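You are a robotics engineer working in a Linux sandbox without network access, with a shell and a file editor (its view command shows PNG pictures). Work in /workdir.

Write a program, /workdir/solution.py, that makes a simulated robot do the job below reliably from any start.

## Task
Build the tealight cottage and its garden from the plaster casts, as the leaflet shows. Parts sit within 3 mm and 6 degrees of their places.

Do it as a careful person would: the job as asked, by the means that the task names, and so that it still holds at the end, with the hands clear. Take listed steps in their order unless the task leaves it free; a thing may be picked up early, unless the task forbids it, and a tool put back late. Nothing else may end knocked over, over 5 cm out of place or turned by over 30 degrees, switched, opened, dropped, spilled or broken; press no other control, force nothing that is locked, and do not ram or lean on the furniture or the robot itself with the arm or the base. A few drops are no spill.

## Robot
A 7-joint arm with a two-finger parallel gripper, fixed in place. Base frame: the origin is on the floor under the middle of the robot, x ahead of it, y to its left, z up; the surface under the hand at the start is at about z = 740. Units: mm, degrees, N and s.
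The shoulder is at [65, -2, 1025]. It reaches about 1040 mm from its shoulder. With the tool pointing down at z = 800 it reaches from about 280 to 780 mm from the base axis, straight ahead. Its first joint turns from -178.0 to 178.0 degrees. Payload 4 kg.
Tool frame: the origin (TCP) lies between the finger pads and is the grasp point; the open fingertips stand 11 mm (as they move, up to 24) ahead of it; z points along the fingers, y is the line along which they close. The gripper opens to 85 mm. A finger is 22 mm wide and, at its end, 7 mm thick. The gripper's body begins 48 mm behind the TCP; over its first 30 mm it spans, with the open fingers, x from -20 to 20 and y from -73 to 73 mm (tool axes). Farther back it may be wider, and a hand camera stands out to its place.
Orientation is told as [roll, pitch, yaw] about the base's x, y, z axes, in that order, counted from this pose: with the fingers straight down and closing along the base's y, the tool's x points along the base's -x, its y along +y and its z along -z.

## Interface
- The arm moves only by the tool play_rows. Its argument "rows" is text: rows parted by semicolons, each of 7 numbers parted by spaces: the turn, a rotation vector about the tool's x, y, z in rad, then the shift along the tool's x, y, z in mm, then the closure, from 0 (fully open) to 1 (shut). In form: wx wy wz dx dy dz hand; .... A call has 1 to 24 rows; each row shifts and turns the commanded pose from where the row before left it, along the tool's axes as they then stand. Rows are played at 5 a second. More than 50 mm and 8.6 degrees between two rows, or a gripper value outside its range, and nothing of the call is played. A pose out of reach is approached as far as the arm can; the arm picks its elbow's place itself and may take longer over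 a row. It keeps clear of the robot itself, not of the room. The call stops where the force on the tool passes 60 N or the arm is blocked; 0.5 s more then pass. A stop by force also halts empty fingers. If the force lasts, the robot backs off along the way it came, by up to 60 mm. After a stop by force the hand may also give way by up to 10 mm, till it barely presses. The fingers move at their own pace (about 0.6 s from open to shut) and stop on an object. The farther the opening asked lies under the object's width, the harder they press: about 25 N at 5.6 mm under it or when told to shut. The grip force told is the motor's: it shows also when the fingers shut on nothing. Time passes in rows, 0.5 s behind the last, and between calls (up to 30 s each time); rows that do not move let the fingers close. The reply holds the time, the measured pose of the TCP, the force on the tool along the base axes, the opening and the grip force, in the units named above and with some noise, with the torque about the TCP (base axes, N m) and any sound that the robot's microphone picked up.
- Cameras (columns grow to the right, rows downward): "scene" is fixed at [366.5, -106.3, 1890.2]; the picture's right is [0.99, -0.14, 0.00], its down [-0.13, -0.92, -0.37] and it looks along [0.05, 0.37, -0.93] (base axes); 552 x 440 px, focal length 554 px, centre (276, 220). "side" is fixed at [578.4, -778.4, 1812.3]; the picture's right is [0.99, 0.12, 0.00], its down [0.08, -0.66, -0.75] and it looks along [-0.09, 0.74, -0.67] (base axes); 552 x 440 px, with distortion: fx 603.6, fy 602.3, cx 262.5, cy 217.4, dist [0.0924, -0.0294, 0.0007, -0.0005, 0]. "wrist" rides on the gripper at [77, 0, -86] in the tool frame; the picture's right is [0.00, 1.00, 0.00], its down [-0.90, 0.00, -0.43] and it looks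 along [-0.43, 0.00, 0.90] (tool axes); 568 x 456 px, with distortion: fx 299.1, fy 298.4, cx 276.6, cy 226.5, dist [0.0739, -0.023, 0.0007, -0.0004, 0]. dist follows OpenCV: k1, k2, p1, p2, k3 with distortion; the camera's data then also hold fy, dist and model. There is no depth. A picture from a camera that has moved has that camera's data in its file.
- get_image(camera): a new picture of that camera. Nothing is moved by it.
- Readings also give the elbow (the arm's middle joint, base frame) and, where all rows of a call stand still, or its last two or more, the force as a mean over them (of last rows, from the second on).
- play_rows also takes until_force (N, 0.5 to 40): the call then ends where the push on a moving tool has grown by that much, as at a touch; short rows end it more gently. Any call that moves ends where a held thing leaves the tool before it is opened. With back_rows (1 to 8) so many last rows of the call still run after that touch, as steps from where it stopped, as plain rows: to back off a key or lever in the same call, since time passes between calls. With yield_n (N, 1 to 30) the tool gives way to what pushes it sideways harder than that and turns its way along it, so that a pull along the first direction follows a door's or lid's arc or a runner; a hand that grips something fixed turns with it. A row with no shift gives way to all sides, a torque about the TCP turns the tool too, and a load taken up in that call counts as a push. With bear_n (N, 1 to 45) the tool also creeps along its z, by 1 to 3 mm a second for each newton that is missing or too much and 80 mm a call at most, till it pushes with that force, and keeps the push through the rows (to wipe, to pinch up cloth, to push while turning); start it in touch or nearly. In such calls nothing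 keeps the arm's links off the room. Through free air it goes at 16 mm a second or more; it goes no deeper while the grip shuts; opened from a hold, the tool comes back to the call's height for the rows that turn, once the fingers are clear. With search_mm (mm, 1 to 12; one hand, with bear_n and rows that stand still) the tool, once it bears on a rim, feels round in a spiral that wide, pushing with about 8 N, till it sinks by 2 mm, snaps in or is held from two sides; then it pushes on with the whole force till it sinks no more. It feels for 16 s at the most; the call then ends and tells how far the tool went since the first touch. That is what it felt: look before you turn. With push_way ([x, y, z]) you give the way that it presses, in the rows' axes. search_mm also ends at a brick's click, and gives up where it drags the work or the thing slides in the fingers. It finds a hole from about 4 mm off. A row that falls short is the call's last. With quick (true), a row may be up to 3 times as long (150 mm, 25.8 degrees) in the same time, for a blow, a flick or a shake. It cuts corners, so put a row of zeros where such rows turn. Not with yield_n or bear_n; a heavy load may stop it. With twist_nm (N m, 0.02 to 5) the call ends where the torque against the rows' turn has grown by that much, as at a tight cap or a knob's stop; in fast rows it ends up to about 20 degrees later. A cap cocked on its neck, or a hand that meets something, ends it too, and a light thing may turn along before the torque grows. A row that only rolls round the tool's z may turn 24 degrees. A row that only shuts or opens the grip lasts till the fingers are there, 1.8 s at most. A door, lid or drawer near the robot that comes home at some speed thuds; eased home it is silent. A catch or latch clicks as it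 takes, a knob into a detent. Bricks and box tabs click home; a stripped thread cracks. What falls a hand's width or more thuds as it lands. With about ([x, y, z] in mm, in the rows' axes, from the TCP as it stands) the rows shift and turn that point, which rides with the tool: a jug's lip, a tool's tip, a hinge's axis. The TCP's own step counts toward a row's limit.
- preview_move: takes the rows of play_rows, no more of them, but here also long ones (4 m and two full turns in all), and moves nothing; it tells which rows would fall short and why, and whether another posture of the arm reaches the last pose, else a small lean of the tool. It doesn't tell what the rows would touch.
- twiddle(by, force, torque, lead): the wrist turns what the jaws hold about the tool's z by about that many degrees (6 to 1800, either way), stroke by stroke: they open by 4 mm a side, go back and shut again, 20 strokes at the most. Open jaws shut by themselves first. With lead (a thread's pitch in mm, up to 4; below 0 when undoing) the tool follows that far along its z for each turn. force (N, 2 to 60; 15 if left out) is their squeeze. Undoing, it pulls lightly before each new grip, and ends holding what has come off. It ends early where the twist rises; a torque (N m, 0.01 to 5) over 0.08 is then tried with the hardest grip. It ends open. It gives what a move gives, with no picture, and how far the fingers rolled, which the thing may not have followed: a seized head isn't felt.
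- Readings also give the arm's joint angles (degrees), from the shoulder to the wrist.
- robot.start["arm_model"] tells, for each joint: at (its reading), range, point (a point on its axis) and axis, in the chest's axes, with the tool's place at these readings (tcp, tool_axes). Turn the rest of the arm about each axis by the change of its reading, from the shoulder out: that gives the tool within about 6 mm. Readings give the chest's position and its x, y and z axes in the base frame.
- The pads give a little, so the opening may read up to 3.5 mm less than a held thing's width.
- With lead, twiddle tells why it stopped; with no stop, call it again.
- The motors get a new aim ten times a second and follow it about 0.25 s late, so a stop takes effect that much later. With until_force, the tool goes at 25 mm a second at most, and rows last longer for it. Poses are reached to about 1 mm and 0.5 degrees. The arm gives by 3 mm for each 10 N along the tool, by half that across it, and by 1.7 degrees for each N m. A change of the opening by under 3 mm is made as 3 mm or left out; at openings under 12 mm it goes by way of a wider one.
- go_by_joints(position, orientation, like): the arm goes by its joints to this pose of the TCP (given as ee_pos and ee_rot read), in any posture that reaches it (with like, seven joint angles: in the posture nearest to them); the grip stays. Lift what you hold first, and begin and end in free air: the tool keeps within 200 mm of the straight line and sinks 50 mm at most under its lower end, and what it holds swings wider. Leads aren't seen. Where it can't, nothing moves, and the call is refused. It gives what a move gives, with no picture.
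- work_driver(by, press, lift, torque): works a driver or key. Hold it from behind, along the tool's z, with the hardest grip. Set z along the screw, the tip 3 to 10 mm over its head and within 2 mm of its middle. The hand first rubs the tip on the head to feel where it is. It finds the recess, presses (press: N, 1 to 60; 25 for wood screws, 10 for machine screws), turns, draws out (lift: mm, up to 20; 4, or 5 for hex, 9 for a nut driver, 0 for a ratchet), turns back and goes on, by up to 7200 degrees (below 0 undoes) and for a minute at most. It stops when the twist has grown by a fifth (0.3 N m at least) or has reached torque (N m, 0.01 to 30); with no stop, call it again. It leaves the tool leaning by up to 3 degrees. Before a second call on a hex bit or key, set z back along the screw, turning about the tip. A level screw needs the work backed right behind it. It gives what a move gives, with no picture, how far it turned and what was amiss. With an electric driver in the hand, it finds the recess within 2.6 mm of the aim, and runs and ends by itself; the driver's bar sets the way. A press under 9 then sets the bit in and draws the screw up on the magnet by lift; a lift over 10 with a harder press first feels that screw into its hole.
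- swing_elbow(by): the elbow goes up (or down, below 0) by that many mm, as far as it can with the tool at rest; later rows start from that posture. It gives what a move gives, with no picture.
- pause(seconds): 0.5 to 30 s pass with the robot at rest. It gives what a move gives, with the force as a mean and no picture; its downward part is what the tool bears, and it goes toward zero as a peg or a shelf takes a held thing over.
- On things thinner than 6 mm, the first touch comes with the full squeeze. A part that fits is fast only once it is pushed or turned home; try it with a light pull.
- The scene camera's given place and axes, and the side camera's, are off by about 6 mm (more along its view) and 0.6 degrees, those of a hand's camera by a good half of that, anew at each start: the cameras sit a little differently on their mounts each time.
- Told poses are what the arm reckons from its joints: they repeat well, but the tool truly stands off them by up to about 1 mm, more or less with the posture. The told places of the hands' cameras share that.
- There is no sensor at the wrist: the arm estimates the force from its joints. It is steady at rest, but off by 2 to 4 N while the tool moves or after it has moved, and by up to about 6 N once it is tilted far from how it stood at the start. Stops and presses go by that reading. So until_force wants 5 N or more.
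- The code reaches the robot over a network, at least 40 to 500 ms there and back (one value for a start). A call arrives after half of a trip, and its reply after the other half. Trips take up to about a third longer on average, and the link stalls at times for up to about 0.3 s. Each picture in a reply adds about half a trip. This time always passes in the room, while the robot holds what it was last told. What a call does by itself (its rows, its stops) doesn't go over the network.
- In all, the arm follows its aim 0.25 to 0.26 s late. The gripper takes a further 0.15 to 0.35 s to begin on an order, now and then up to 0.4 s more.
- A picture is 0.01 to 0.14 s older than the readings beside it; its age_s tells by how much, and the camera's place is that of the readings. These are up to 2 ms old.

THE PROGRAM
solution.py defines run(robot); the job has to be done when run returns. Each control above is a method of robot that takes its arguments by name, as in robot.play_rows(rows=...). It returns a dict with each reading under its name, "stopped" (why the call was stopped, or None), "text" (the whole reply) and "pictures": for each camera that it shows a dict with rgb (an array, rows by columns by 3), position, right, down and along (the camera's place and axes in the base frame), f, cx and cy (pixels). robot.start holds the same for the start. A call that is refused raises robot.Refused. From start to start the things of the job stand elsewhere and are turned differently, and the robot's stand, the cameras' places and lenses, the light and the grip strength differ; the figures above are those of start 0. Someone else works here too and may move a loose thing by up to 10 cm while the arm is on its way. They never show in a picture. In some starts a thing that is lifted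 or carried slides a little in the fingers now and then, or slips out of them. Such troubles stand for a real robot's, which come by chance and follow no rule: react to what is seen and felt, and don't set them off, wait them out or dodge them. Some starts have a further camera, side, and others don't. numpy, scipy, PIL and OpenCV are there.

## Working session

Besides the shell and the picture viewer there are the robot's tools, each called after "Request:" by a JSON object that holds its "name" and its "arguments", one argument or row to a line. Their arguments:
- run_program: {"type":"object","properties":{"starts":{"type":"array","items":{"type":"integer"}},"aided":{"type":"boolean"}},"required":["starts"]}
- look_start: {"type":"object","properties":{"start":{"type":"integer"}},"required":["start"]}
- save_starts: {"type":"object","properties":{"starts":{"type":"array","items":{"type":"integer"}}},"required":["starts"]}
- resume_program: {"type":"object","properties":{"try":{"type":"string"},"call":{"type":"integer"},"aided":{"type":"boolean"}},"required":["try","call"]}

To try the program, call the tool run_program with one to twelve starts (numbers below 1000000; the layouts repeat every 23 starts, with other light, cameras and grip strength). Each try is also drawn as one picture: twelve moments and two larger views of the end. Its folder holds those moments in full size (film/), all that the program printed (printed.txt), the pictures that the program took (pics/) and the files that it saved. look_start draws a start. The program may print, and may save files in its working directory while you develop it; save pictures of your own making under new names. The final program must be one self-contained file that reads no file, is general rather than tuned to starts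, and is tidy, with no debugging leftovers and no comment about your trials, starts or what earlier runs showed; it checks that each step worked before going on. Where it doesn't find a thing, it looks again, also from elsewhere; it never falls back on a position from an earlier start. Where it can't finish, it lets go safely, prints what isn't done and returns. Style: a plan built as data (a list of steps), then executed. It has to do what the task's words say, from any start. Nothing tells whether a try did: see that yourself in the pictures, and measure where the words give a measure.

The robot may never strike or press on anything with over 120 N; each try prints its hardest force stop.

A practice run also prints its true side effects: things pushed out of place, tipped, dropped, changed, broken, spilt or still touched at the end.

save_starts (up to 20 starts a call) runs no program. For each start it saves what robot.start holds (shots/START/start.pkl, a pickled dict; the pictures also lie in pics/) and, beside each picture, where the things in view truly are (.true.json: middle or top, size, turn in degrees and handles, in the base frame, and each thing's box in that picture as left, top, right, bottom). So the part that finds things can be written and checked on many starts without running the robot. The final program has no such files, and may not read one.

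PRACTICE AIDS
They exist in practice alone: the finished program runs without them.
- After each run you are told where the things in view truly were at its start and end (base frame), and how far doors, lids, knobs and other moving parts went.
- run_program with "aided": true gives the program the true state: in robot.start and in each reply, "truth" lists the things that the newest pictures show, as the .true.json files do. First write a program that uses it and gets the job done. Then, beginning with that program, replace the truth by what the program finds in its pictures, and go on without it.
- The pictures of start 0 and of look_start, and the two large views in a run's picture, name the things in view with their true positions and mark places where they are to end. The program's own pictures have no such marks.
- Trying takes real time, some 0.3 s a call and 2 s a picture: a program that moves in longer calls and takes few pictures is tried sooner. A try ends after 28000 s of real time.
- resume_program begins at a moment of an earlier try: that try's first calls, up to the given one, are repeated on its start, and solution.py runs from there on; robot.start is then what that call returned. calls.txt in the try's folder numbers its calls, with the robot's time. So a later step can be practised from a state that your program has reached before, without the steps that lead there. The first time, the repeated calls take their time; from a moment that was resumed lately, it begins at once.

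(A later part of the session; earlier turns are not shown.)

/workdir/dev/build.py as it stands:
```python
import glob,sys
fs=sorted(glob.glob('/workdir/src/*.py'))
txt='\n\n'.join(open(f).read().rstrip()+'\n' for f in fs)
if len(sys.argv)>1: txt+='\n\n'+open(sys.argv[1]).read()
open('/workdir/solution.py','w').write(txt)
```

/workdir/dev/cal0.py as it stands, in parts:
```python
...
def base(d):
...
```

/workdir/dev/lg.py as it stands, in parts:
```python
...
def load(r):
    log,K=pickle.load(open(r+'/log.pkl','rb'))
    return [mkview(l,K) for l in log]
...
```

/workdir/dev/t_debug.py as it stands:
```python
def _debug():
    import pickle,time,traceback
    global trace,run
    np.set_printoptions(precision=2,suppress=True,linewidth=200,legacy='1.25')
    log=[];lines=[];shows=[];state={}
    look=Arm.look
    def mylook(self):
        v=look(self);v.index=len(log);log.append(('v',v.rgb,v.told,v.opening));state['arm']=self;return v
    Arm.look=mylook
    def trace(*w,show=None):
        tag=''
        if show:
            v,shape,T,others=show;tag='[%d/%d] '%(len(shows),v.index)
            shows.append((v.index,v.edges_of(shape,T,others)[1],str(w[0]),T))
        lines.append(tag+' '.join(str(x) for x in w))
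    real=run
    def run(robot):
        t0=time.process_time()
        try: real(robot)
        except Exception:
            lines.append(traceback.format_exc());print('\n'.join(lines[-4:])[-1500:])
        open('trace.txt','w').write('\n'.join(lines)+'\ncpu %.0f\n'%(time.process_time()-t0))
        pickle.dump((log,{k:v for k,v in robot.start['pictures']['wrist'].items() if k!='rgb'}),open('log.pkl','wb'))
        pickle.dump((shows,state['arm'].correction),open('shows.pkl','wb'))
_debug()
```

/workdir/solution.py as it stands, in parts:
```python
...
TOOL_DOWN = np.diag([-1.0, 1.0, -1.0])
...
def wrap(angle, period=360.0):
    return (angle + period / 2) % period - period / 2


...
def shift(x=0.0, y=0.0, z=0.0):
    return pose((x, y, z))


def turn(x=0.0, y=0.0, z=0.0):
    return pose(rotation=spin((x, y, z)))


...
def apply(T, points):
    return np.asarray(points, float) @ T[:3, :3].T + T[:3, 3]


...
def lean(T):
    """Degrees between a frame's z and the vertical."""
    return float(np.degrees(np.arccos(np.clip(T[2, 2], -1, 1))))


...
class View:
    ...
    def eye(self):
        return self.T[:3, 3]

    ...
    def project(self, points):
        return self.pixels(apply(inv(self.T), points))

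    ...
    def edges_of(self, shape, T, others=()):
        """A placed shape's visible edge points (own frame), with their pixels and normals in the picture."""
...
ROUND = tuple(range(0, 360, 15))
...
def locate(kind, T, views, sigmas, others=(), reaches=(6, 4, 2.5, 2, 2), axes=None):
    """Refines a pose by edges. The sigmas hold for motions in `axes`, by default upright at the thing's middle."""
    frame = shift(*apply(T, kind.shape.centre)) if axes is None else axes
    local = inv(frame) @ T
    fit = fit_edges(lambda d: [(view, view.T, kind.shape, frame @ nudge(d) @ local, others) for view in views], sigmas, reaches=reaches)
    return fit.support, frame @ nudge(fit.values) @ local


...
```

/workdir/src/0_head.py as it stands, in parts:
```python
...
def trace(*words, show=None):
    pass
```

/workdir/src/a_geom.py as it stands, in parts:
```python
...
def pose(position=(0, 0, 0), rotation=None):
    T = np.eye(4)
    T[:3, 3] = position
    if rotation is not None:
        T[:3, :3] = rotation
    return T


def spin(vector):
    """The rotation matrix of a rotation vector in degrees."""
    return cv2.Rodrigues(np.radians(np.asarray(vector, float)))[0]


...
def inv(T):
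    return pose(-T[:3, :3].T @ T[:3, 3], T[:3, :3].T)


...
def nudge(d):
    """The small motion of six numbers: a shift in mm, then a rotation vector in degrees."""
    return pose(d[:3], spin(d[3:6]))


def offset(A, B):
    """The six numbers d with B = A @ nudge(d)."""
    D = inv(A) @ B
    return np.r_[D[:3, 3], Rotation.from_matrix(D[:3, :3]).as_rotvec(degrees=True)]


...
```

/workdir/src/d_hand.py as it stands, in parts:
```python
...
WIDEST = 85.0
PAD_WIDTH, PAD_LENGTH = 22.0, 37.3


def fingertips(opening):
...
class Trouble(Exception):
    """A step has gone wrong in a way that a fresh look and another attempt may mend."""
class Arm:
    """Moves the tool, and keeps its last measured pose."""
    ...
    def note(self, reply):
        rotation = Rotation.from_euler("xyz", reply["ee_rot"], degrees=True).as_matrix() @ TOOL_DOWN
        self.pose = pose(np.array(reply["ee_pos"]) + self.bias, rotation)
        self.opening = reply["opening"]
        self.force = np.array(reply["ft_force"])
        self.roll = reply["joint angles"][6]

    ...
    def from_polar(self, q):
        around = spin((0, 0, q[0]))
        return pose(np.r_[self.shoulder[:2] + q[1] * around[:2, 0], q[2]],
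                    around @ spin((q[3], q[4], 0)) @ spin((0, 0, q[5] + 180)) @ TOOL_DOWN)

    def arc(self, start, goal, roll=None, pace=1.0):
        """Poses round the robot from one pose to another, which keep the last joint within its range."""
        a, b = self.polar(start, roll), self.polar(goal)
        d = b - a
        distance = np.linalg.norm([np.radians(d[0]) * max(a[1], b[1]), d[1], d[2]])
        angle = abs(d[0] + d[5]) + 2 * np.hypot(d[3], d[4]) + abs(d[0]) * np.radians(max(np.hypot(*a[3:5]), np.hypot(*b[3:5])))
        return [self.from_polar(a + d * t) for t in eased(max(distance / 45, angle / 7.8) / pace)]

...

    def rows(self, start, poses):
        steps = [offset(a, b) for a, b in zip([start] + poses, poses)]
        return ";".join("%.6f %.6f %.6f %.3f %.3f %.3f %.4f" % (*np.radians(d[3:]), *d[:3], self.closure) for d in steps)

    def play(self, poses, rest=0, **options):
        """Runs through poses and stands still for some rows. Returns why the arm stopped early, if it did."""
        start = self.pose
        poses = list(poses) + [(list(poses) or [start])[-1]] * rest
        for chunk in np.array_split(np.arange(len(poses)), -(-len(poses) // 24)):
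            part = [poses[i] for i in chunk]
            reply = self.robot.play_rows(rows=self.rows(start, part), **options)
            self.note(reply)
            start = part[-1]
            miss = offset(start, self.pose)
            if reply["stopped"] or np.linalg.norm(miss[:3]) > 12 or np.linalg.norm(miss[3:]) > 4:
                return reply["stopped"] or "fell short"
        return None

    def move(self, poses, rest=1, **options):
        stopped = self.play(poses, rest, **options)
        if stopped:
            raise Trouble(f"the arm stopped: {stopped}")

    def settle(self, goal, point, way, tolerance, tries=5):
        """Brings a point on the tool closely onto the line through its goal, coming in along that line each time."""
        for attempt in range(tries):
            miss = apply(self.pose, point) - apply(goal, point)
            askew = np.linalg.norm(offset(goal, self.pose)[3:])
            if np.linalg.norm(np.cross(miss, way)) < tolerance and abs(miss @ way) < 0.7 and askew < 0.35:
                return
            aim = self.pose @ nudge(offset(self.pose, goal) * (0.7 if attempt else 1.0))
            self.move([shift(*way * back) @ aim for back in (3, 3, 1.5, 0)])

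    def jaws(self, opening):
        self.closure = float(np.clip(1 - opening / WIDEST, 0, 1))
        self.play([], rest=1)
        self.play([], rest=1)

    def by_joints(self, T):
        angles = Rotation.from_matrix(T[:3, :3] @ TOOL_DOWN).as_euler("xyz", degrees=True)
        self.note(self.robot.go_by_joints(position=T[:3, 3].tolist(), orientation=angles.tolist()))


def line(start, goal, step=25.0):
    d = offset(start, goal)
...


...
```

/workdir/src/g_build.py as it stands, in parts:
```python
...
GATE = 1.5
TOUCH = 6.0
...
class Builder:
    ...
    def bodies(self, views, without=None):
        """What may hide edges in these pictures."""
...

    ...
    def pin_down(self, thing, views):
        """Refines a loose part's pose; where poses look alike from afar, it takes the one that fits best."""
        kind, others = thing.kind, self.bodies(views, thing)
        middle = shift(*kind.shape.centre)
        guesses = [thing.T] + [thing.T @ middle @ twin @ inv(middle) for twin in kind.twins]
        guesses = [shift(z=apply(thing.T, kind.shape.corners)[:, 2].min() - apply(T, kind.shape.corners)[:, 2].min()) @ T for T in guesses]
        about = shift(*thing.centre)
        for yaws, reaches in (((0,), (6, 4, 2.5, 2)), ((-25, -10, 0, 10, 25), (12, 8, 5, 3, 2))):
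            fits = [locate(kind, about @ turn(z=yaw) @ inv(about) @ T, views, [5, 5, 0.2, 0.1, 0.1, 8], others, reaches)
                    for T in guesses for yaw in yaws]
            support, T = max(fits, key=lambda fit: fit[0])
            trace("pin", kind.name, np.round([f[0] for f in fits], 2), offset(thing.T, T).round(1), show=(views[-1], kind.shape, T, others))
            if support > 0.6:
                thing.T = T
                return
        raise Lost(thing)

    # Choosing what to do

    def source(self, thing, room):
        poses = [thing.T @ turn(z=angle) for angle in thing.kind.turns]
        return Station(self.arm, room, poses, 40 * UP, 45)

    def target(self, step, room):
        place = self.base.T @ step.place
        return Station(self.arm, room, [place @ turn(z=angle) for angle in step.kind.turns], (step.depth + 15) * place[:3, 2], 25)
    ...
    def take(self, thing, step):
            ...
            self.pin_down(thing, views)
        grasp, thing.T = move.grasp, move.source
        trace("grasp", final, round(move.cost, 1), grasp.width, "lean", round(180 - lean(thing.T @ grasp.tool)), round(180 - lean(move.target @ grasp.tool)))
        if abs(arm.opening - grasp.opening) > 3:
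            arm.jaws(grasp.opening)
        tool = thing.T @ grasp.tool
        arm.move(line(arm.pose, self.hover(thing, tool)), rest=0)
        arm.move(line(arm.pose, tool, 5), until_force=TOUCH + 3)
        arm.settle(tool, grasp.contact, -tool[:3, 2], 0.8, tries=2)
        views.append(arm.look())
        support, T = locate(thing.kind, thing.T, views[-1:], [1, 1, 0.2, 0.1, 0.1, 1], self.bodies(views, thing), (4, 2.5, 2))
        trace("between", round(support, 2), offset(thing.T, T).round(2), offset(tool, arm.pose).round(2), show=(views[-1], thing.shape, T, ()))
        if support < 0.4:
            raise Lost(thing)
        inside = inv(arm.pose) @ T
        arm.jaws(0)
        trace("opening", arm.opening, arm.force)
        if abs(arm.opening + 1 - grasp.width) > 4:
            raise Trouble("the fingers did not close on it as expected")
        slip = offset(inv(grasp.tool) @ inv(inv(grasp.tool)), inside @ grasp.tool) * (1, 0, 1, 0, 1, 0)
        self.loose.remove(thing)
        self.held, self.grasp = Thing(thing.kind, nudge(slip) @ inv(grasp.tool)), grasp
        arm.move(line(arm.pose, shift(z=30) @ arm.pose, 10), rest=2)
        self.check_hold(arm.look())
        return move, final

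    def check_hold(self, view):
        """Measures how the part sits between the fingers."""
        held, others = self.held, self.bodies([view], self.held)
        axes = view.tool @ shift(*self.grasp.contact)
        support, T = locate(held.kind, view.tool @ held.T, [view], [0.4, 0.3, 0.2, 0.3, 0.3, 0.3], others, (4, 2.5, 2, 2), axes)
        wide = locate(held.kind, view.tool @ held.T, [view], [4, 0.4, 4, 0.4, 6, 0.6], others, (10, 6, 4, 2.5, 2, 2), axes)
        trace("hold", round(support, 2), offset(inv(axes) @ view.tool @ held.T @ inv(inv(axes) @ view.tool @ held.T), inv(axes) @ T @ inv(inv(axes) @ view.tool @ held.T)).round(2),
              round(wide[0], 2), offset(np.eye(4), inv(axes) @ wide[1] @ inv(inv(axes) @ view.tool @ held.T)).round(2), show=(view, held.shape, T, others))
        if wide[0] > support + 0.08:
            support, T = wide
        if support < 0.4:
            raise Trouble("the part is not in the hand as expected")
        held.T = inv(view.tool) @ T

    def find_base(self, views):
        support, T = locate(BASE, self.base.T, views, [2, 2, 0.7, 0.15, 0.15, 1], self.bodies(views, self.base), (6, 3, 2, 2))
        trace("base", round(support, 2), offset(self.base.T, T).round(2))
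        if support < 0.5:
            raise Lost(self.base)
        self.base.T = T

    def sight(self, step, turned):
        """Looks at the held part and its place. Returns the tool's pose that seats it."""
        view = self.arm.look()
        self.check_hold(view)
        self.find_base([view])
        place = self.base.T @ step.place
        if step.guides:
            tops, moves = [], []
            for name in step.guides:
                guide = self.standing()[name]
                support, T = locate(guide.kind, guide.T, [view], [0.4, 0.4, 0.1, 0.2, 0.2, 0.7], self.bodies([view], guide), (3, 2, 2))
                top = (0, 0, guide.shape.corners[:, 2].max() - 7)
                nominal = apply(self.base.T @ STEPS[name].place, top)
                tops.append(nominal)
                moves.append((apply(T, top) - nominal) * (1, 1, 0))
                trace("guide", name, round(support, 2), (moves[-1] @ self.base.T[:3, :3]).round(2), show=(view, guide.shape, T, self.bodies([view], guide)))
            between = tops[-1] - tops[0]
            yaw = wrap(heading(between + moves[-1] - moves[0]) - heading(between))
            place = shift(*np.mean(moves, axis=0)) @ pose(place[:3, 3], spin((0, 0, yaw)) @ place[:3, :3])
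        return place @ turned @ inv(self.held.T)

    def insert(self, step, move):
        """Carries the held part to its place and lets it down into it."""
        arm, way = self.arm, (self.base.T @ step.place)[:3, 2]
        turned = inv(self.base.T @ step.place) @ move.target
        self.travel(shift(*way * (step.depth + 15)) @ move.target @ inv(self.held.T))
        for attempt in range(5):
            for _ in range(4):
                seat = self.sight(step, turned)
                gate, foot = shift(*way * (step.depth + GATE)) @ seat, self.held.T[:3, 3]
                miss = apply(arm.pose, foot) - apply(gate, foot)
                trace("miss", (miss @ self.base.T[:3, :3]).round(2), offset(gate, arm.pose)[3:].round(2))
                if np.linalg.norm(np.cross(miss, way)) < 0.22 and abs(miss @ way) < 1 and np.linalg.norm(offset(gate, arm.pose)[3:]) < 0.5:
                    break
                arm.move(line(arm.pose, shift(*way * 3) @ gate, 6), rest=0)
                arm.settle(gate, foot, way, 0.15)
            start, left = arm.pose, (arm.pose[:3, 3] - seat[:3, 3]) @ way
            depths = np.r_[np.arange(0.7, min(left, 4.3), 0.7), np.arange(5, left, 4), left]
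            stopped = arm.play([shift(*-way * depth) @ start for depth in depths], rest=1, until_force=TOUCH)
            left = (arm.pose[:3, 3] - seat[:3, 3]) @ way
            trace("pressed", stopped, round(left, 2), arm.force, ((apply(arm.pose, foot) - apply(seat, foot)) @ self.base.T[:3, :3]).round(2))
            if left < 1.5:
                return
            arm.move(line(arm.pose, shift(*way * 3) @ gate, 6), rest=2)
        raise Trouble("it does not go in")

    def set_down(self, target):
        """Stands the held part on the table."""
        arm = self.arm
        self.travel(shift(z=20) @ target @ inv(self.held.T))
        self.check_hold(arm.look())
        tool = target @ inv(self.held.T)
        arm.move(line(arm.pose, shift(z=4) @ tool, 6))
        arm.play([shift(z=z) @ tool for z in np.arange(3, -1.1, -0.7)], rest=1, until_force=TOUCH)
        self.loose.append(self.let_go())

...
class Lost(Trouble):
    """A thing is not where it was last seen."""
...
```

```bash
cd /workdir && cat > dev/tr.sh <<'E'
#!/bin/bash
cat /workdir/runs/$1*/trace.txt | sed 's/stopped in row/row/; s/: the force on the tool changed by as much as was asked; the commanded pose now lies on the row.s line, as far along as the tool got//; s/  */ /g; s/\[ /[/g; s/ \]/]/g'
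E
chmod +x dev/tr.sh; dev/tr.sh 009 | sed -n '/STEP right wall/,$p' | grep -v -e ^base | cut -c1-130 | grep -e pressed -e STEP -e grasp -e between -e pin; dev/tr.sh 009 | sed -n '/STEP right wall/,$p' | head -30; dev/tr.sh 009 | grep -e pressed -e verify | head -16;  python3 dev/sh.py 009 5 330 4 12 14 22 31 37 33 v99 v100 124
```

```text
STEP right wall
[80/84] pin side wall [0.96] [-0.4 0. 0. 0. -0. -0.1]
grasp True 0.0 6.85 lean 0 0
[81/85] between 0.93 [-0.31 -0.37 0.02 0.01 -0. -0.05] [0.67 0.14 0.13 0.02 -0.25 0.11]
pressed row 9 55.94 [-0.1 -0.2 0.5] [0.27 -0.67 55.95]
pressed row 7 56.48 [0. 0.4 1.8] [-0.35 0.46 56.48]
pressed row 7 56.57 [0.3 0.6 2.] [-0.07 0.41 56.58]
pressed row 8 56.44 [0.8 0.6 2.1] [-0.13 0.35 56.44]
pressed row 7 56.48 [-1. 0.2 1.1] [-0.1 0.34 56.48]
STEP right wall
[80/84] pin side wall [0.96] [-0.4 0. 0. 0. -0. -0.1]
grasp True 0.0 6.85 lean 0 0
[81/85] between 0.93 [-0.31 -0.37 0.02 0.01 -0. -0.05] [0.67 0.14 0.13 0.02 -0.25 0.11]
opening 7.1 [-0.1 1.3 1.2]
[82/86] hold 0.99 [0.02 0.03 -0.01 -0.02 -0.02 0.02] 0.99 [-0.15 0.02 0.15 -0.01 -0.28 0.05]
[83/87] hold 0.86 [0.05 0.02 -0.02 -0.05 -0.05 0.01] 0.89 [0.34 -0.02 -0.74 -0.06 1.31 0.04]
base 0.98 [-0.43 0.99 0.07 0.03 -0.03 -0.06]
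[84/87] guide front right post 0.99 [0.12 -0.01 -0.]
[85/87] guide back right post 0.77 [0.12 -0.2 -0.]
miss [-0.24 -0.76 13.36] [-0.1 0.06 -0.08]
[86/88] hold 0.88 [0.03 0. -0.01 -0.05 -0.01 0.] 0.96 [0.22 -0.02 -0.64 -0.04 1.41 0.02]
base 0.98 [-0.03 -0.03 0.02 0. -0.01 -0.03]
[87/88] guide front right post 0.99 [0.18 -0.01 -0.]
[88/88] guide back right post 0.78 [0.14 -0.17 -0.]
miss [0.02 1.4 0.38] [-0.21 1.39 -0.04]
[89/89] hold 0.9 [0.08 0.01 -0.01 -0.01 -0.04 0.01] 0.95 [0.99 -0.01 -0.93 -0.01 0.46 0.03]
base 0.97 [0.23 -0.01 -0.04 0.01 -0.02 0.02]
[90/89] guide front right post 0.99 [0.14 -0.01 -0.]
[91/89] guide back right post 0.77 [0.25 0.07 -0.]
miss [-0.19 0.13 -0.12] [0.43 0.17 -0.18]
[92/90] hold 0.91 [0.03 -0.01 -0.02 0. -0.04 -0.] 0.91 [0.61 -0.02 -0.63 0.04 0.27 0.01]
base 0.98 [-0.33 -0.11 0.12 -0.02 -0.03 0.04]
[93/90] guide front right post 0.99 [0.18 -0.01 -0.]
[94/90] guide back right post 0.79 [0.28 -0.1 -0.]
miss [-0.06 -0.21 -0.05] [-0.11 -0.26 -0.14]
pressed row 9 55.94 [-0.1 -0.2 0.5] [0.27 -0.67 55.95]
[95/91] hold 0.82 [0.04 -0. -0.01 -0.02 0. 0.01] 0.9 [0.68 -0.02 -0.82 -0.03 -1.34 0.05]
base 0.97 [0.12 0.11 -0.11 -0.01 -0.02 -0.01]
[96/91] guide front right post 0.99 [0.17 -0.01 -0.]
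pressed None 0.11 [0.1 0.1 0.6] [-0.26 0.41 0.12]
[7/26] verify tealight 0.86 [-0.11 0.34 -0.14 0.01 0.25 0.02]
pressed None -0.16 [2.7 0.6 1.1] [-0.21 0.07 -0.16]
[17/36] verify front left post 0.92 [-0.25 -0.18 0.21 0.23 0.04 -0.07]
pressed None -0.16 [-0.1 0.7 2.6] [0.09 0.29 -0.16]
[25/44] verify front right post 0.94 [-0.16 -0.29 0.02 0.09 0.02 -0.47]
pressed None 0.44 [-1.4 1.8 1.6] [0.3 -0.19 0.45]
[32/50] verify back right post 0.95 [0.01 -0.23 0. -0.05 -0.01 0.3]
pressed row 9 7.53 [-1.3 0.3 2.2] [0.25 0.34 7.53]
pressed row 9 7.26 [-0.6 0.4 2.] [0.62 0.55 7.26]
pressed None -0.55 [-0.1 0.8 2.1] [-0.3 0.09 -0.55]
[48/66] verify back left post 0.93 [-0.04 0.88 -0.2 0.86 -0.11 -0.75]
pressed None 0.28 [-0.3 1.8 2.5] [0.11 -0.23 0.28]
[64/74] verify window wall 0.97 [0.23 -0.38 0.27 0.21 0.17 -0.2]
pressed None 0.42 [-0.5 1. 2.2] [0.25 -0.45 0.42]
[79/83] verify left wall 1.0 [-0.47 0. -0.28 -0. 0.16 -0.86]
```

View /workdir/view/a.png

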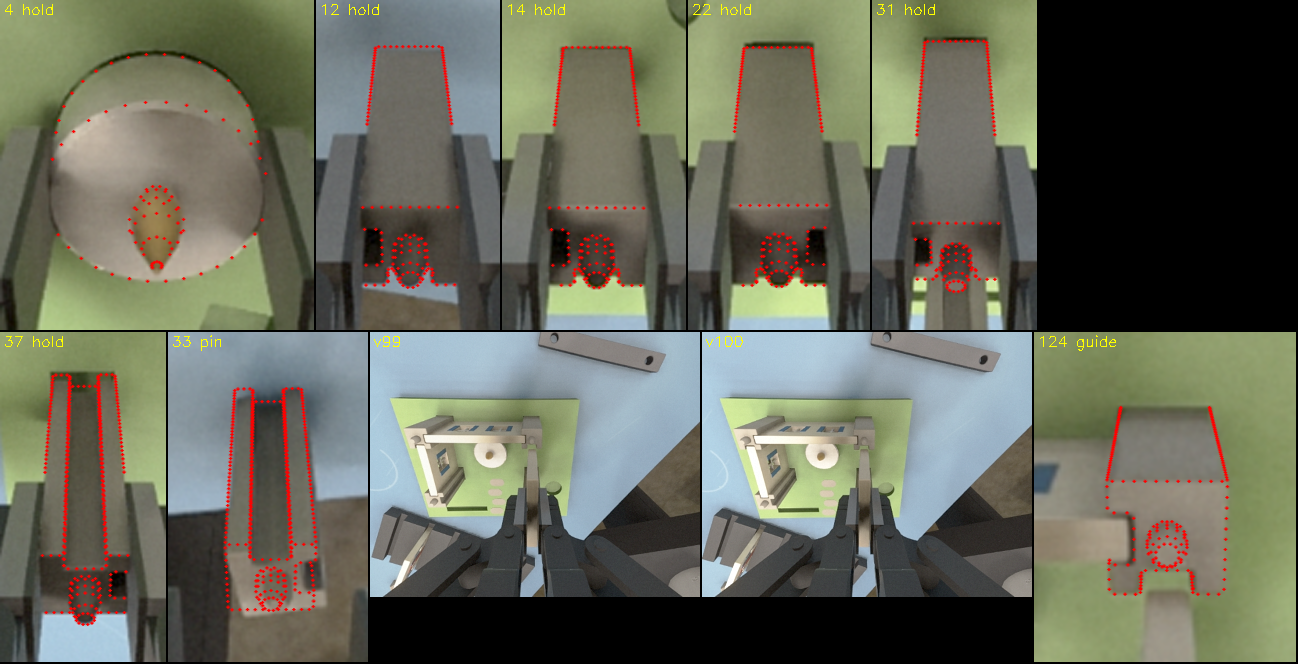

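```bash
cd /workdir && head -c 600 runs/009_start0/calls.txt; echo; tail -n 75 runs/009_start0/calls.txt | head -30 | cut -c1-260
```

```text
1 1.0 s play_rows
2 6.4 s play_rows
3 6.5 s get_image
4 9.3 s play_rows
5 9.3 s get_image
6 12.2 s play_rows
7 12.2 s get_image
8 15.1 s play_rows
9 15.1 s get_image
10 18.2 s play_rows
11 18.2 s get_image
12 20.9 s play_rows
13 20.9 s get_image
14 23.7 s play_rows
15 23.8 s get_image
16 26.4 s play_rows
17 26.5 s get_image
18 29.1 s play_rows
19 29.2 s get_image
20 31.8 s play_rows
21 31.9 s get_image
22 34.5 s play_rows
23 34.6 s get_image
24 41.4 s play_rows
25 46.2 s play_rows
26 46.3 s get_image
27 50.3 s play_rows
28 50.4 s get_image
29 54.4 s play_rows
30 54.5 s get_image
31 58.5 s play
370 602.4 s get_image
371 606.7 s play_rows
372 610.7 s play_rows
373 610.7 s get_image
374 611.7 s play_rows
375 614.5 s play_rows
376 616.0 s play_rows
377 616.1 s get_image
378 617.6 s play_rows
379 618.3 s play_rows
380 620.7 s play_rows
381 620.8 s get_image
382 625.9 s play_rows
383 626.0 s get_image
384 627.7 s play_rows
385 629.3 s play_rows
386 630.9 s play_rows
387 632.5 s play_rows
388 634.0 s play_rows
389 634.1 s get_image
390 635.1 s play_rows
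391 636.7 s play_rows
392 638.2 s play_rows
393 639.8 s play_rows
394 641.5 s play_rows
395 643.1 s play_rows
396 643.2 s get_image
397 644.1 s play_rows
398 645.7 s play_rows
399 647.3 s play_rows
```

```bash
cd /workdir && cat > dev/t_fine.py <<'E'
def run(robot):
    import pickle
    np.set_printoptions(precision=2,suppress=True,linewidth=200)
    arm=Arm(robot);out=[];rng=np.random.default_rng(0)
    for q in ([38,520,900,0,0,40],[10,640,900,0,0,-100]):
        T=arm.from_polar(q);arm.move(arm.arc(arm.pose,arm.from_polar(np.add(q,[0,0,120,0,0,0])),arm.roll));arm.move(line(arm.pose,T),rest=3)
        F=pose(T[:3,3],spin((0,0,q[0])))
        def rel(d): return F@nudge(np.array(d,float))@inv(F)@T
        cur=[T]
        def go(ds,rest=1,**o):
            poses=[rel(d) for d in ds]+[rel(ds[-1])]*rest
            arm.note(robot.play_rows(rows=arm.rows(cur[0],poses),**o));cur[0]=poses[-1]
            return offset(F,arm.pose@inv(T)@F)-np.array(ds[-1],float)
        def test(name,path,n=5):
            R=[]
            for k in range(n):
                t=np.r_[rng.uniform(-.7,.7,2),0,rng.uniform(-.4,.4,3)]
                e=go([t+np.array(p) for p in path]);e2=go([t],rest=2)
                down=[go([t+[0,0,-z+0.7,0,0,0],t+[0,0,-z,0,0,0]]) for z in (1.4,2.8)]
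                e5=go([t+[0,0,-z,0,0,0] for z in (4,8,12,16,20)]);go([t+[0,0,3,0,0,0]])
                R.append([e,e2-e,down[0]-e2,down[1]-e2,e5-e2])
            R=np.array(R);print(name)
            for lab,i in (('err',0),('creep',1),('d1.4',2),('d2.8',3),('d20',4)): print('  %-5s'%lab,R[:,i].mean(0),'sd',R[:,i].std(0))
        Z=np.array([0,0,1,0,0,0.]);A=np.array([0,1,0,0.6,0,0.6])
        test('wiggle',[3*Z,3*Z,1.5*Z,0*Z])
        test('biased',[6*Z+2.5*A,6*Z+2.5*A,4*Z+1.2*A,2*Z,1*Z,0*Z])
        test('dither',[6*Z+2*A,5*Z-1.5*A,4*Z+1.1*A,3*Z-0.7*A,2*Z+0.4*A,1*Z-0.2*A,0*Z])
        test('direct',[0*Z])
E
python3 dev/build.py dev/t_fine.py
```

```text
(no output)
```

Request:
{"name": "run_program", "arguments": {
  "starts": [0]
}}

```text
start 0: the program ran to its end; ended at 336 s after 245 calls; force stops 0; side effects: none; picture: runs/010_start0/film.png
truly, at the start (base frame, mm): garden base middle [398.0, 271.0, 748.0], turned -106.0 degrees; battery tealight middle [620.0, 233.0, 757.0], turned -88.0 degrees; corner post middle [326.0, 112.0, 776.0], turned -40.0 degrees; corner post middle [250.0, 188.0, 776.0], turned 152.0 degrees; corner post middle [526.0, 398.0, 776.0], turned -84.0 degrees; corner post middle [74.0, 480.0, 776.0], turned 148.0 degrees; picket fence middle [180.0, 322.0, 764.0], turned -45.0 degrees; picket fence middle [209.0, 350.0, 764.0], turned -45.0 degrees; side wall middle [237.0, 378.0, 776.0], turned -45.0 degrees; side wall middle [265.0, 407.0, 776.0], turned -45.0 degrees; door wall middle [293.0, 435.0, 776.0], turned -45.0 degrees; window wall middle [322.0, 463.0, 776.0], turned -45.0 degrees; cottage gable middle [-9.0, 564.0, 770.0], turned -60.0 degrees; roof slab middle [801.0, 61.0, 754.0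], turned -47.0 degrees; chimney pot middle [569.0, 205.0, 752.0], turned -111.0 degrees; potted fir middle [576.0, 1.0, 769.0], turned -29.0 degrees
truly, at the end (base frame, mm): garden base middle [398.0, 271.0, 748.0], turned -106.0 degrees; battery tealight middle [620.0, 233.0, 757.0], turned -88.0 degrees; corner post middle [326.0, 112.0, 776.0], turned -40.0 degrees; corner post middle [250.0, 188.0, 776.0], turned 152.0 degrees; corner post middle [526.0, 398.0, 776.0], turned -84.0 degrees; corner post middle [74.0, 480.0, 776.0], turned 148.0 degrees; picket fence middle [180.0, 322.0, 764.0], turned -45.0 degrees; picket fence middle [209.0, 350.0, 764.0], turned -45.0 degrees; side wall middle [237.0, 378.0, 776.0], turned -45.0 degrees; side wall middle [265.0, 407.0, 776.0], turned -45.0 degrees; door wall middle [293.0, 435.0, 776.0], turned -45.0 degrees; window wall middle [322.0, 463.0, 776.0], turned -45.0 degrees; cottage gable middle [-9.0, 564.0, 770.0], turned -60.0 degrees; roof slab middle [801.0, 61.0, 754.0], turned -47.0 degrees; chimney pot middle [569.0, 205.0, 752.0], turned -111.0 degrees; potted fir middle [576.0, 1.0, 769.0], turned -29.0 degrees
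5 0.24 0.34 0.04 0.03 0.04]
dither
  err   [ 0.59  0.66 -0.62 -0.01 -0.21 -0.19] sd [0.2  0.37 0.2  0.11 0.07 0.15]
  creep [ 0.06 -0.02  0.14  0.    0.    0.  ] sd [0.05 0.03 0.05 0.   0.   0.  ]
  d1.4  [-0.09  0.12  0.3   0.    0.    0.  ] sd [0.12 0.05 0.11 0.   0.   0.  ]
  d2.8  [-0.15  0.2  -0.14  0.    0.    0.  ] sd [0.2  0.24 0.34 0.   0.   0.  ]
  d20   [-0.25  0.14 -0.08 -0.   -0.   -0.02] sd [0.23 0.31 0.26 0.   0.   0.04]
direct
  err   [ 0.22  0.53 -0.58  0.05 -0.17 -0.07] sd [0.47 0.29 0.35 0.11 0.09 0.13]
  creep [-0.02 -0.06  0.14 -0.   -0.03 -0.04] sd [0.03 0.05 0.12 0.04 0.03 0.05]
  d1.4  [ 0.14  0.15 -0.02  0.    0.03 -0.  ] sd [0.21 0.08 0.53 0.04 0.03 0.  ]
  d2.8  [ 0.12 -0.04 -0.08 -0.01  0.02 -0.  ] sd [0.36 0.13 0.3  0.03 0.03 0.  ]
  d20   [-0.11  0.34 -0.3   0.    0.03 -0.  ] sd [0.43 0.23 0.3  0.04 0.03 0.  ]
wiggle
  err   [-0.18  0.1  -0.18  0.11  0.13 -0.17] sd [0.18 0.27 0.19 0.1  0.16 0.14]
  creep [ 0.06 -0.01  0.2  -0.   -0.02 -0.  ] sd [0.04 0.07 0.06 0.01 0.04 0.  ]
  d1.4  [-0.04 -0.11  0.2  -0.02  0.02  0.  ] sd [0.12 0.14 0.24 0.03 0.05 0.  ]
  d2.8  [ 0.03  0.06 -0.22 -0.01  0.04  0.  ] sd [0.16 0.49 0.19 0.03 0.05 0.  ]
  d20   [-0.1   0.26 -0.22  0.01  0.04  0.  ] sd [0.25 0.33 0.16 0.06 0.05 0.  ]
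biased
  err   [-0.15  0.38 -0.04  0.08  0.09 -0.21] sd [0.21 0.24 0.14 0.1  0.15 0.1 ]
  creep [-0.02  0.    0.1  -0.   -0.02 -0.  ] sd [0.05 0.06 0.06 0.01 0.04 0.  ]
  d1.4  [-0.02 -0.02 -0.36  0.    0.    0.  ] sd [0.26 0.13 0.22 0.   0.   0.  ]
  d2.8  [-0.03 -0.06 -0.18  0.    0.    0.  ] sd [0.27 0.11 0.46 0.   0.   0.  ]
  d20   [ 0.01  0.3  -0.3   0.    0.02  0.02] sd [0.27 0.24 0.3  0.01 0.04 0.04]
dither
  err   [-0.3   0.77 -0.28  0.09 -0.02 -0.12] sd [0.15 0.33 0.23 0.11 0.07 0.06]
  creep [ 0.08 -0.01  0.22 -0.   -0.02 -0.  ] sd [0.04 0.01 0.04 0.01 0.04 0.  ]
  d1.4  [-0.02  0.   -0.1   0.    0.02  0.  ] sd [0.08 0.09 0.51 0.01 0.04 0.  ]
  d2.8  [ 0.01 -0.06 -0.36  0.    0.02  0.  ] sd [0.08 0.21 0.21 0.01 0.04 0.  ]
  d20   [-0.24  0.04 -0.3   0.    0.02  0.  ] sd [0.27 0.38 0.38 0.01 0.04 0.  ]
direct
  err   [-0.54  0.85 -0.36  0.16 -0.07 -0.06] sd [0.13 0.35 0.19 0.21 0.14 0.08]
  creep [ 0.03  0.06  0.16 -0.01 -0.04 -0.  ] sd [0.04 0.05 0.1  0.01 0.05 0.  ]
  d1.4  [ 0.05 -0.09 -0.    0.01  0.04  0.  ] sd [0.16 0.15 0.32 0.01 0.05 0.  ]
  d2.8  [ 0.15 -0.09 -0.1   0.01  0.04 -0.02] sd [0.16 0.19 0.28 0.01 0.05 0.04]
  d20   [-0.09  0.3  -0.36  0.01  0.04  0.  ] sd [0.39 0.57 0.1  0.01 0.05 0.06]
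```

```bash
cd /workdir && cat > dev/t_fine2.py <<'E'
def run(robot):
    import pickle
    arm=Arm(robot);out=[]
    q=[38,520,900,0,0,40]
    T=arm.from_polar(q);arm.move(arm.arc(arm.pose,arm.from_polar(np.add(q,[0,0,120,0,0,0])),arm.roll));arm.move(line(arm.pose,T),rest=3)
    F=pose(T[:3,3])
    cur=[T]
    def go(d,tag):
        P=F@nudge(np.array(d,float))@inv(F)@T
        r=robot.play_rows(rows=arm.rows(cur[0],[P,P]));arm.note(r);cur[0]=P
        out.append((tag,np.array(d,float),offset(F,arm.pose@inv(T)@F),r['joint angles']))
    d=np.zeros(6)
    for tag,k,s,n in (('x',0,0.15,30),('-x',0,-0.15,20),('-z',2,-0.15,50),('-z2',2,-0.7,30),('y',1,0.3,20),('rx',3,0.06,20)):
        for i in range(n): d[k]+=s;go(d.copy(),tag)
    pickle.dump(out,open('fine.pkl','wb'))
E
python3 dev/build.py dev/t_fine2.py
```

```text
(no output)
```

Request:
{"name": "run_program", "arguments": {
  "starts": [0]
}}

```text
start 0: the program ran to its end; ended at 174 s after 172 calls; force stops 0; side effects: none; picture: runs/011_start0/film.png
truly, at the start (base frame, mm): garden base middle [398.0, 271.0, 748.0], turned -106.0 degrees; battery tealight middle [620.0, 233.0, 757.0], turned -88.0 degrees; corner post middle [326.0, 112.0, 776.0], turned -40.0 degrees; corner post middle [250.0, 188.0, 776.0], turned 152.0 degrees; corner post middle [526.0, 398.0, 776.0], turned -84.0 degrees; corner post middle [74.0, 480.0, 776.0], turned 148.0 degrees; picket fence middle [180.0, 322.0, 764.0], turned -45.0 degrees; picket fence middle [209.0, 350.0, 764.0], turned -45.0 degrees; side wall middle [237.0, 378.0, 776.0], turned -45.0 degrees; side wall middle [265.0, 407.0, 776.0], turned -45.0 degrees; door wall middle [293.0, 435.0, 776.0], turned -45.0 degrees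; window wall middle [322.0, 463.0, 776.0], turned -45.0 degrees; cottage gable middle [-9.0, 564.0, 770.0], turned -60.0 degrees; roof slab middle [801.0, 61.0, 754.0], turned -47.0 degrees; chimney pot middle [569.0, 205.0, 752.0], turned -111.0 degrees; potted fir middle [576.0, 1.0, 769.0], turned -29.0 degrees
truly, at the end (base frame, mm): garden base middle [398.0, 271.0, 748.0], turned -106.0 degrees; battery tealight middle [620.0, 233.0, 757.0], turned -88.0 degrees; corner post middle [326.0, 112.0, 776.0], turned -40.0 degrees; corner post middle [250.0, 188.0, 776.0], turned 152.0 degrees; corner post middle [526.0, 398.0, 776.0], turned -84.0 degrees; corner post middle [74.0, 480.0, 776.0], turned 148.0 degrees; picket fence middle [180.0, 322.0, 764.0], turned -45.0 degrees; picket fence middle [209.0, 350.0, 764.0], turned -45.0 degrees; side wall middle [237.0, 378.0, 776.0], turned -45.0 degrees; side wall middle [265.0, 407.0, 776.0], turned -45.0 degrees; door wall middle [293.0, 435.0, 776.0], turned -45.0 degrees; window wall middle [322.0, 463.0, 776.0], turned -45.0 degrees; cottage gable middle [-9.0, 564.0, 770.0], turned -60.0 degrees; roof slab middle [801.0, 61.0, 754.0], turned -47.0 degrees; chimney pot middle [569.0, 205.0, 752.0], turned -111.0 degrees; potted fir middle [576.0, 1.0, 769.0], turned -29.0 degrees
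```

```bash
cd /workdir && python3 - <<'E'
import pickle,numpy as np,cv2
o=pickle.load(open('runs/011_start0/fine.pkl','rb'))
C=np.array([x[1] for x in o]);M=np.array([x[2] for x in o]);E=M-C
im=np.full((900,1400,3),255,'uint8')
for k in range(6):
    y0=75+150*k;cv2.line(im,(0,y0),(1400,y0),(200,200,200));cv2.putText(im,'err '+'x y z rx ry rz'.split()[k],(0,y0-50),0,0.5,(0,0,0))
    e=E[:,k]-np.median(E[:,k])
    P=np.c_[20+8*np.arange(len(o)),y0-e*(70 if k<3 else 200)].astype('int32');cv2.polylines(im,[P],False,(0,0,200))
    for p in P: cv2.circle(im,tuple(map(int,p)),2,(0,0,0),-1)
for i in range(1,len(o)):
    if o[i][0]!=o[i-1][0]: cv2.line(im,(16+8*i,0),(16+8*i,900),(255,0,0));cv2.putText(im,o[i][0],(20+8*i,12),0,0.5,(255,0,0))
cv2.imwrite('view/a.png',im)
E
```

```text
(no output)
```

View /workdir/view/a.png

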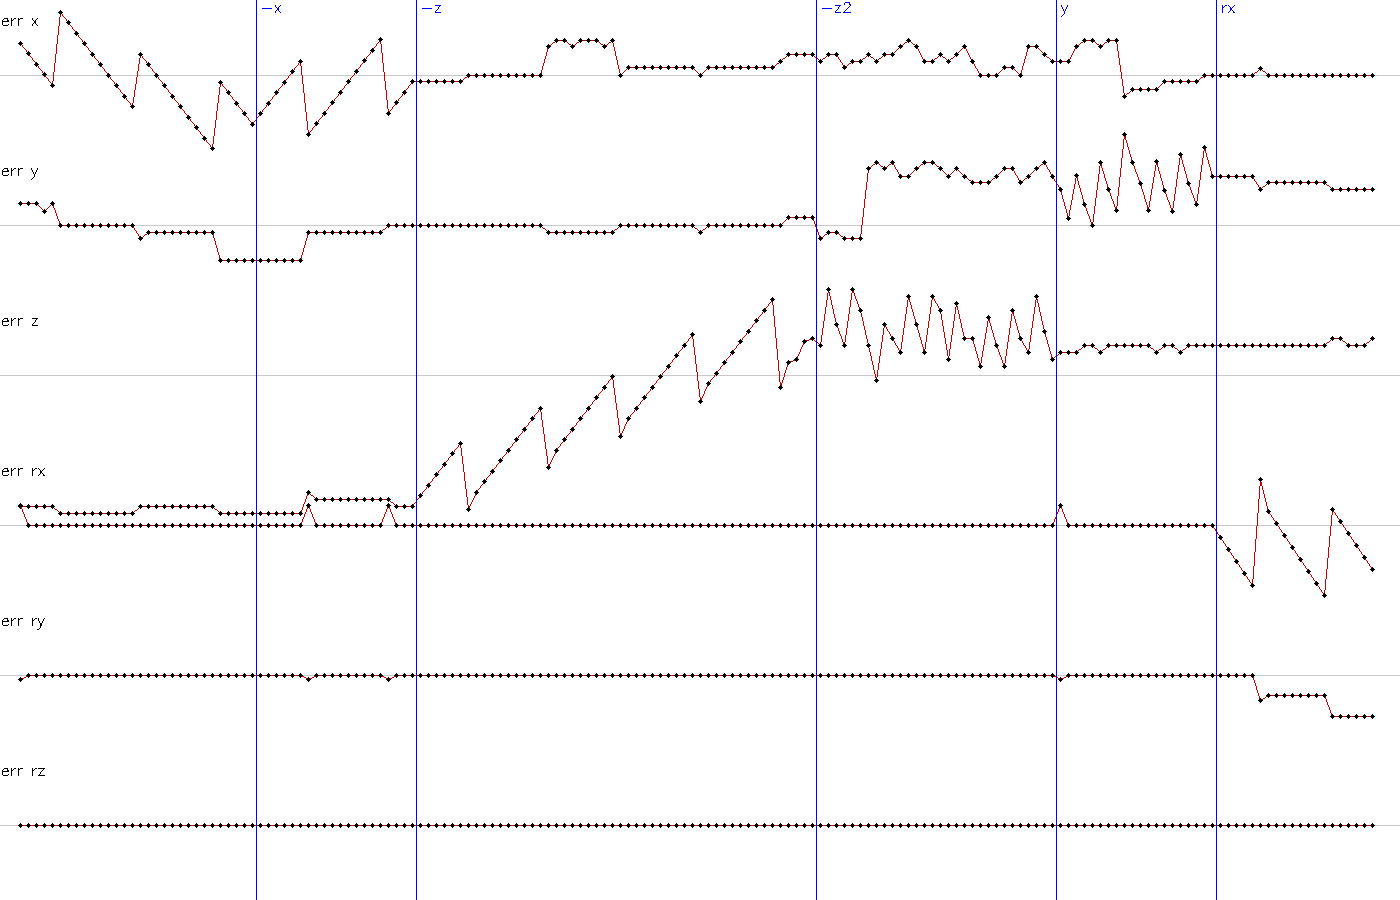

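```bash
cd /workdir && tail -1 runs/009_start0/trace.txt && python3 - <<'E'
p='src/d_hand.py';s=open(p).read()
a=s.index("    def rows(self");b=s.index("    def play(self")
s=s[:a]+'''    def rows(self, start, poses):
        """The text of the rows; what rounding takes from one row is given to the next."""
        rows = []
        for T in poses:
            d = offset(start, T)
            way, turned = d[:3].round(1), np.radians(d[3:]).round(3)
            start = start @ nudge(np.r_[way, np.degrees(turned)])
            rows.append("%.3f %.3f %.3f %.1f %.1f %.1f %.3f" % (*turned, *way, self.closure))
        return ";".join(rows)

'''+s[b:]
a=s.index("    def settle(self");b=s.index("    def jaws(self")
s=s[:a]+'''    def nearest(self, goal, points, weights, way):
        """The arm moves by whole steps only. This is the pose among them that best brings some points on the
        tool onto the lines through their goals; a slight lean makes up for a fraction of a step."""
        now, wanted = euler(self.pose), apply(goal, points)
        steps = np.round(wrap(euler(goal) - now) / TURN_STEP) + list(itertools.product(range(-2, 3), repeat=3))
        options = []
        for angles in now + TURN_STEP * steps:
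            T = pose(self.pose[:3, 3], from_euler(angles))
            needed = np.average(wanted - apply(T, points), axis=0, weights=weights)
            T = shift(*np.round(needed / SHIFT_STEP) * SHIFT_STEP) @ T
            options.append((stray(T, goal, points, weights, way) ** 2 + (0.12 * np.linalg.norm(offset(goal, T)[3:])) ** 2, T))
        return min(options, key=lambda option: option[0])[1]

'''+s[b:]
s=s.replace('''        angles = Rotation.from_matrix(T[:3, :3] @ TOOL_DOWN).as_euler("xyz", degrees=True)
        self.note(self.robot.go_by_joints(position=T[:3, 3].tolist(), orientation=angles.tolist()))
''','''        self.note(self.robot.go_by_joints(position=T[:3, 3].tolist(), orientation=euler(T).tolist()))


def euler(T):
    return Rotation.from_matrix(T[:3, :3] @ TOOL_DOWN).as_euler("xyz", degrees=True)


def from_euler(angles):
    return Rotation.from_euler("xyz", angles, degrees=True).as_matrix() @ TOOL_DOWN


def stray(T, goal, points, weights, way):
    """How far some points on the tool lie beside the lines through their goals, as a root mean square."""
    beside = np.cross(apply(T, points) - apply(goal, points), way)
    return np.sqrt(np.average((beside ** 2).sum(1), weights=weights))
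''')
s=s.replace('''        rotation = Rotation.from_euler("xyz", reply["ee_rot"], degrees=True).as_matrix() @ TOOL_DOWN
        self.pose = pose(np.array(reply["ee_pos"]) + self.bias, rotation)''','''        self.pose = pose(np.array(reply["ee_pos"]) + self.bias, from_euler(reply["ee_rot"]))''')
s=s.replace("PAD_WIDTH, PAD_LENGTH = 22.0, 37.3\n","PAD_WIDTH, PAD_LENGTH = 22.0, 37.3\nSHIFT_STEP, TURN_STEP = 1.0, 0.5\n")
open(p,'w').write(s)

p='src/g_build.py';s=open(p).read()
a=s.index("        about = shift(*thing.centre)");b=s.index("    # Choosing what to do")
s=s[:a]+'''        about = shift(*thing.centre)
        step = np.degrees(3.5 / np.linalg.norm((apply(thing.T, kind.shape.corners) - thing.centre)[:, :2], axis=1).max())
        yaws = [0] if len(views) > 1 or kind.turns is ROUND and lean(thing.T) < 1 else step * np.arange(-2, 3)
        for reaches in ((7, 4, 2.5, 2), (14, 10, 7, 4, 2.5, 2)):
            fits = [locate(kind, about @ turn(z=yaw) @ inv(about) @ T, views, [5, 5, 0.2, 0.1, 0.1, 8], others, reaches)
                    for T in guesses for yaw in yaws]
            support, T = max(fits, key=lambda fit: fit[0])
            trace("pin", kind.name, np.reshape([f[0] for f in fits], (len(guesses), -1)).max(1), offset(thing.T, T).round(1), show=(views[-1], kind.shape, T, others))
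            if support > 0.6:
                thing.T = T
                return
        raise Lost(thing)

'''+s[b:]
s=s.replace("""        arm.settle(tool, grasp.contact, -tool[:3, 2], 0.8, tries=2)
""","""        if np.linalg.norm(offset(tool, arm.pose)[:3]) > 0.8:
            arm.move([arm.nearest(tool, [grasp.contact], [1], tool[:3, 2])])
""")
s=s.replace("offset(inv(grasp.tool) @ inv(inv(grasp.tool)), inside @ grasp.tool)","offset(np.eye(4), inside @ grasp.tool)")
a=s.index("    def check_hold");b=s.index("    def find_base")
s=s[:a]+'''    def check_hold(self, view):
        """Measures how the part sits between the fingers, and returns its pose in the tool's frame."""
        held, others = self.held, self.bodies([view], self.held)
        axes, before = view.tool @ shift(*self.grasp.contact), view.tool @ held.T
        support, T = locate(held.kind, before, [view], [0.3, 0.3, 0.15, 0.3, 0.2, 0.3], others, (4, 2.5, 2, 2), axes)
        wide = locate(held.kind, before, [view], [3, 0.3, 3, 0.3, 5, 0.5], others, (10, 6, 4, 2.5, 2, 2), axes)
        points = view.edges_of(held.shape, before, others)[0]
        moved = np.linalg.norm(view.project(apply(wide[1], points)) - view.project(apply(before, points)), axis=1).mean()
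        trace("hold", round(support, 2), offset(axes, T @ inv(before) @ axes), round(wide[0], 2), offset(axes, wide[1] @ inv(before) @ axes), "px %.1f" % moved, show=(view, held.shape, T, others))
        if wide[0] > support + 0.08 and moved > 1.6:
            support, T = wide
            held.T = inv(view.tool) @ T
        if support < 0.4:
            raise Trouble("the part is not in the hand as expected")
        return inv(view.tool) @ T

'''+s[b:]
s=s.replace("""        self.check_hold(view)
        self.find_base([view])""","""        hold = self.check_hold(view)
        self.find_base([view])""").replace("return place @ turned @ inv(self.held.T)","return place @ turned @ inv(hold)")
a=s.index("        for attempt in range(5):");b=s.index("    def set_down")
s=s[:a]+'''        corners = step.kind.shape.corners
        low, high = corners[corners[:, 2] < 1].min(0), corners[corners[:, 2] < 1].max(0)
        outline = [(x, y, z) for z in (0, step.depth) for x in (low[0], high[0]) for y in (low[1], high[1])]
        weights = np.repeat([1, 0.15], 4)
        for attempt in range(8):
            for looks in range(6):
                seat, points = self.sight(step, turned), apply(self.held.T, outline)
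                gate = shift(*way * (step.depth + GATE)) @ seat
                miss = (apply(arm.pose, points[:4]) - apply(gate, points[:4])).mean(0)
                trace("miss", (miss @ self.base.T[:3, :3]).round(2), offset(gate, arm.pose)[3:].round(2), "stray %.2f" % stray(arm.pose, gate, points, weights, way))
                aim = arm.nearest(gate, points, weights, way)
                now, best = (stray(T, gate, points, weights, way) for T in (arm.pose, aim))
                if abs(miss @ way) < 1.1 and now < max(best + 0.06, 0.2 + 0.03 * looks):
                    break
                arm.move(line(arm.pose, shift(*way * 2) @ aim, 6) + [shift(*way) @ aim, aim], rest=2)
            start, left = arm.pose, (arm.pose[:3, 3] - seat[:3, 3]) @ way
            depths = np.r_[np.arange(1, min(left, 4.3), 1.0), np.arange(6, left, 4), left]
            stopped = arm.play([shift(*-way * depth) @ start for depth in depths], rest=1, until_force=TOUCH)
            miss = (apply(arm.pose, points[:4]) - apply(seat, points[:4])).mean(0)
            trace("pressed", stopped, arm.force, miss @ self.base.T[:3, :3], "depth", step.depth)
            if miss @ way < 1.5:
                return
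            arm.move(line(arm.pose, shift(*way * (step.depth + GATE + 2 - miss @ way)) @ arm.pose, 6), rest=2)
        raise Trouble("it does not go in")

'''+s[b:]
open(p,'w').write(s)
E
python3 dev/build.py dev/t_debug.py; python3 -c "exec(open('solution.py').read())"
```

```text
cpu 33
```

Request:
{"name": "run_program", "arguments": {
  "starts": [0]
}}

```text
start 0: the program ran to its end; ended at 631 s after 376 calls; force stops 0; side effects: ct roof0 is still touched; picture: runs/012_start0/film.png
truly, at the start (base frame, mm): garden base middle [398.0, 271.0, 748.0], turned -106.0 degrees; battery tealight middle [620.0, 233.0, 757.0], turned -88.0 degrees; corner post middle [326.0, 112.0, 776.0], turned -40.0 degrees; corner post middle [250.0, 188.0, 776.0], turned 152.0 degrees; corner post middle [526.0, 398.0, 776.0], turned -84.0 degrees; corner post middle [74.0, 480.0, 776.0], turned 148.0 degrees; picket fence middle [180.0, 322.0, 764.0], turned -45.0 degrees; picket fence middle [209.0, 350.0, 764.0], turned -45.0 degrees; side wall middle [237.0, 378.0, 776.0], turned -45.0 degrees; side wall middle [265.0, 407.0, 776.0], turned -45.0 degrees; door wall middle [293.0, 435.0, 776.0], turned -45.0 degrees; window wall middle [322.0, 463.0, 776.0], turned -45.0 degrees; cottage gable middle [-9.0, 564.0, 770.0], turned -60.0 degrees; roof slab middle [801.0, 61.0, 754.0], turned -47.0 degrees; chimney pot middle [569.0, 205.0, 752.0], turned -111.0 degrees; potted fir middle [576.0, 1.0, 769.0], turned -29.0 degrees
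truly, at the end (base frame, mm): garden base middle [398.0, 271.0, 748.0], turned -106.0 degrees; battery tealight middle [420.0, 265.0, 767.0], turned 75.0 degrees; corner post middle [464.0, 301.0, 783.0], turned 164.0 degrees; corner post middle [437.0, 209.0, 783.0], turned 74.0 degrees; corner post middle [375.0, 227.0, 783.0], turned -16.0 degrees; corner post middle [402.0, 319.0, 783.0], turned -106.0 degrees; picket fence middle [180.0, 322.0, 764.0], turned -45.0 degrees; picket fence middle [209.0, 350.0, 764.0], turned -45.0 degrees; side wall middle [406.0, 219.0, 784.0], turned -17.0 degrees; side wall middle [433.0, 310.0, 784.0], turned 163.0 degrees; door wall middle [389.0, 273.0, 784.0], turned 73.0 degrees; window wall middle [450.0, 255.0, 784.0], turned 74.0 degrees; cottage gable middle [406.0, 218.0, 842.0], turned -106.0 degrees; roof slab middle [699.0, 77.0, 772.0], turned 0.0 degrees; chimney pot middle [569.0, 205.0, 752.0], turned -111.0 degrees; potted fir middle [576.0, 1.0, 769.0], turned -29.0 degrees
opening 22.0 [-1.2  0.3  2.3]
[173/129] hold 0.92 [ 0.06 -0.21 -0.01  0.19  0.05  0.3 ] 0.92 [ 0.08 -0.18 -0.05  0.23  0.32  0.36] px 0.6
[174/130] hold 0.87 [ 0.12 -0.24 -0.02  0.18  0.01  0.33] 0.89 [ 0.14 -0.2  -0.05  0.24  0.07  0.39] px 0.6
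Traceback (most recent call last):
  File "solution.py", line 1499, in run
    try: real(robot)
         ~~~~^^^^^^^
  File "solution.py", line 1478, in run
    builder.carry_out(step)
    ~~~~~~~~~~~~~~~~~^^^^^^
  File "solution.py", line 1461, in carry_out
    self.set_down(move.target)
    ~~~~~~~~~~~~~^^^^^^^^^^^^^
  File "solution.py", line 1425, in set_down
    arm.move(line(arm.pose, shift(z=4) @ tool, 6))
    ~~~~~~~~^^^^^^^^^^^^^^^^^^^^^^^^^^^^^^^^^^^^^^
  File "solution.py", line 656, in move
    raise Trouble(f"the arm stopped: {stopped}")
<run_path>.Trouble: the arm stopped: fell short
```

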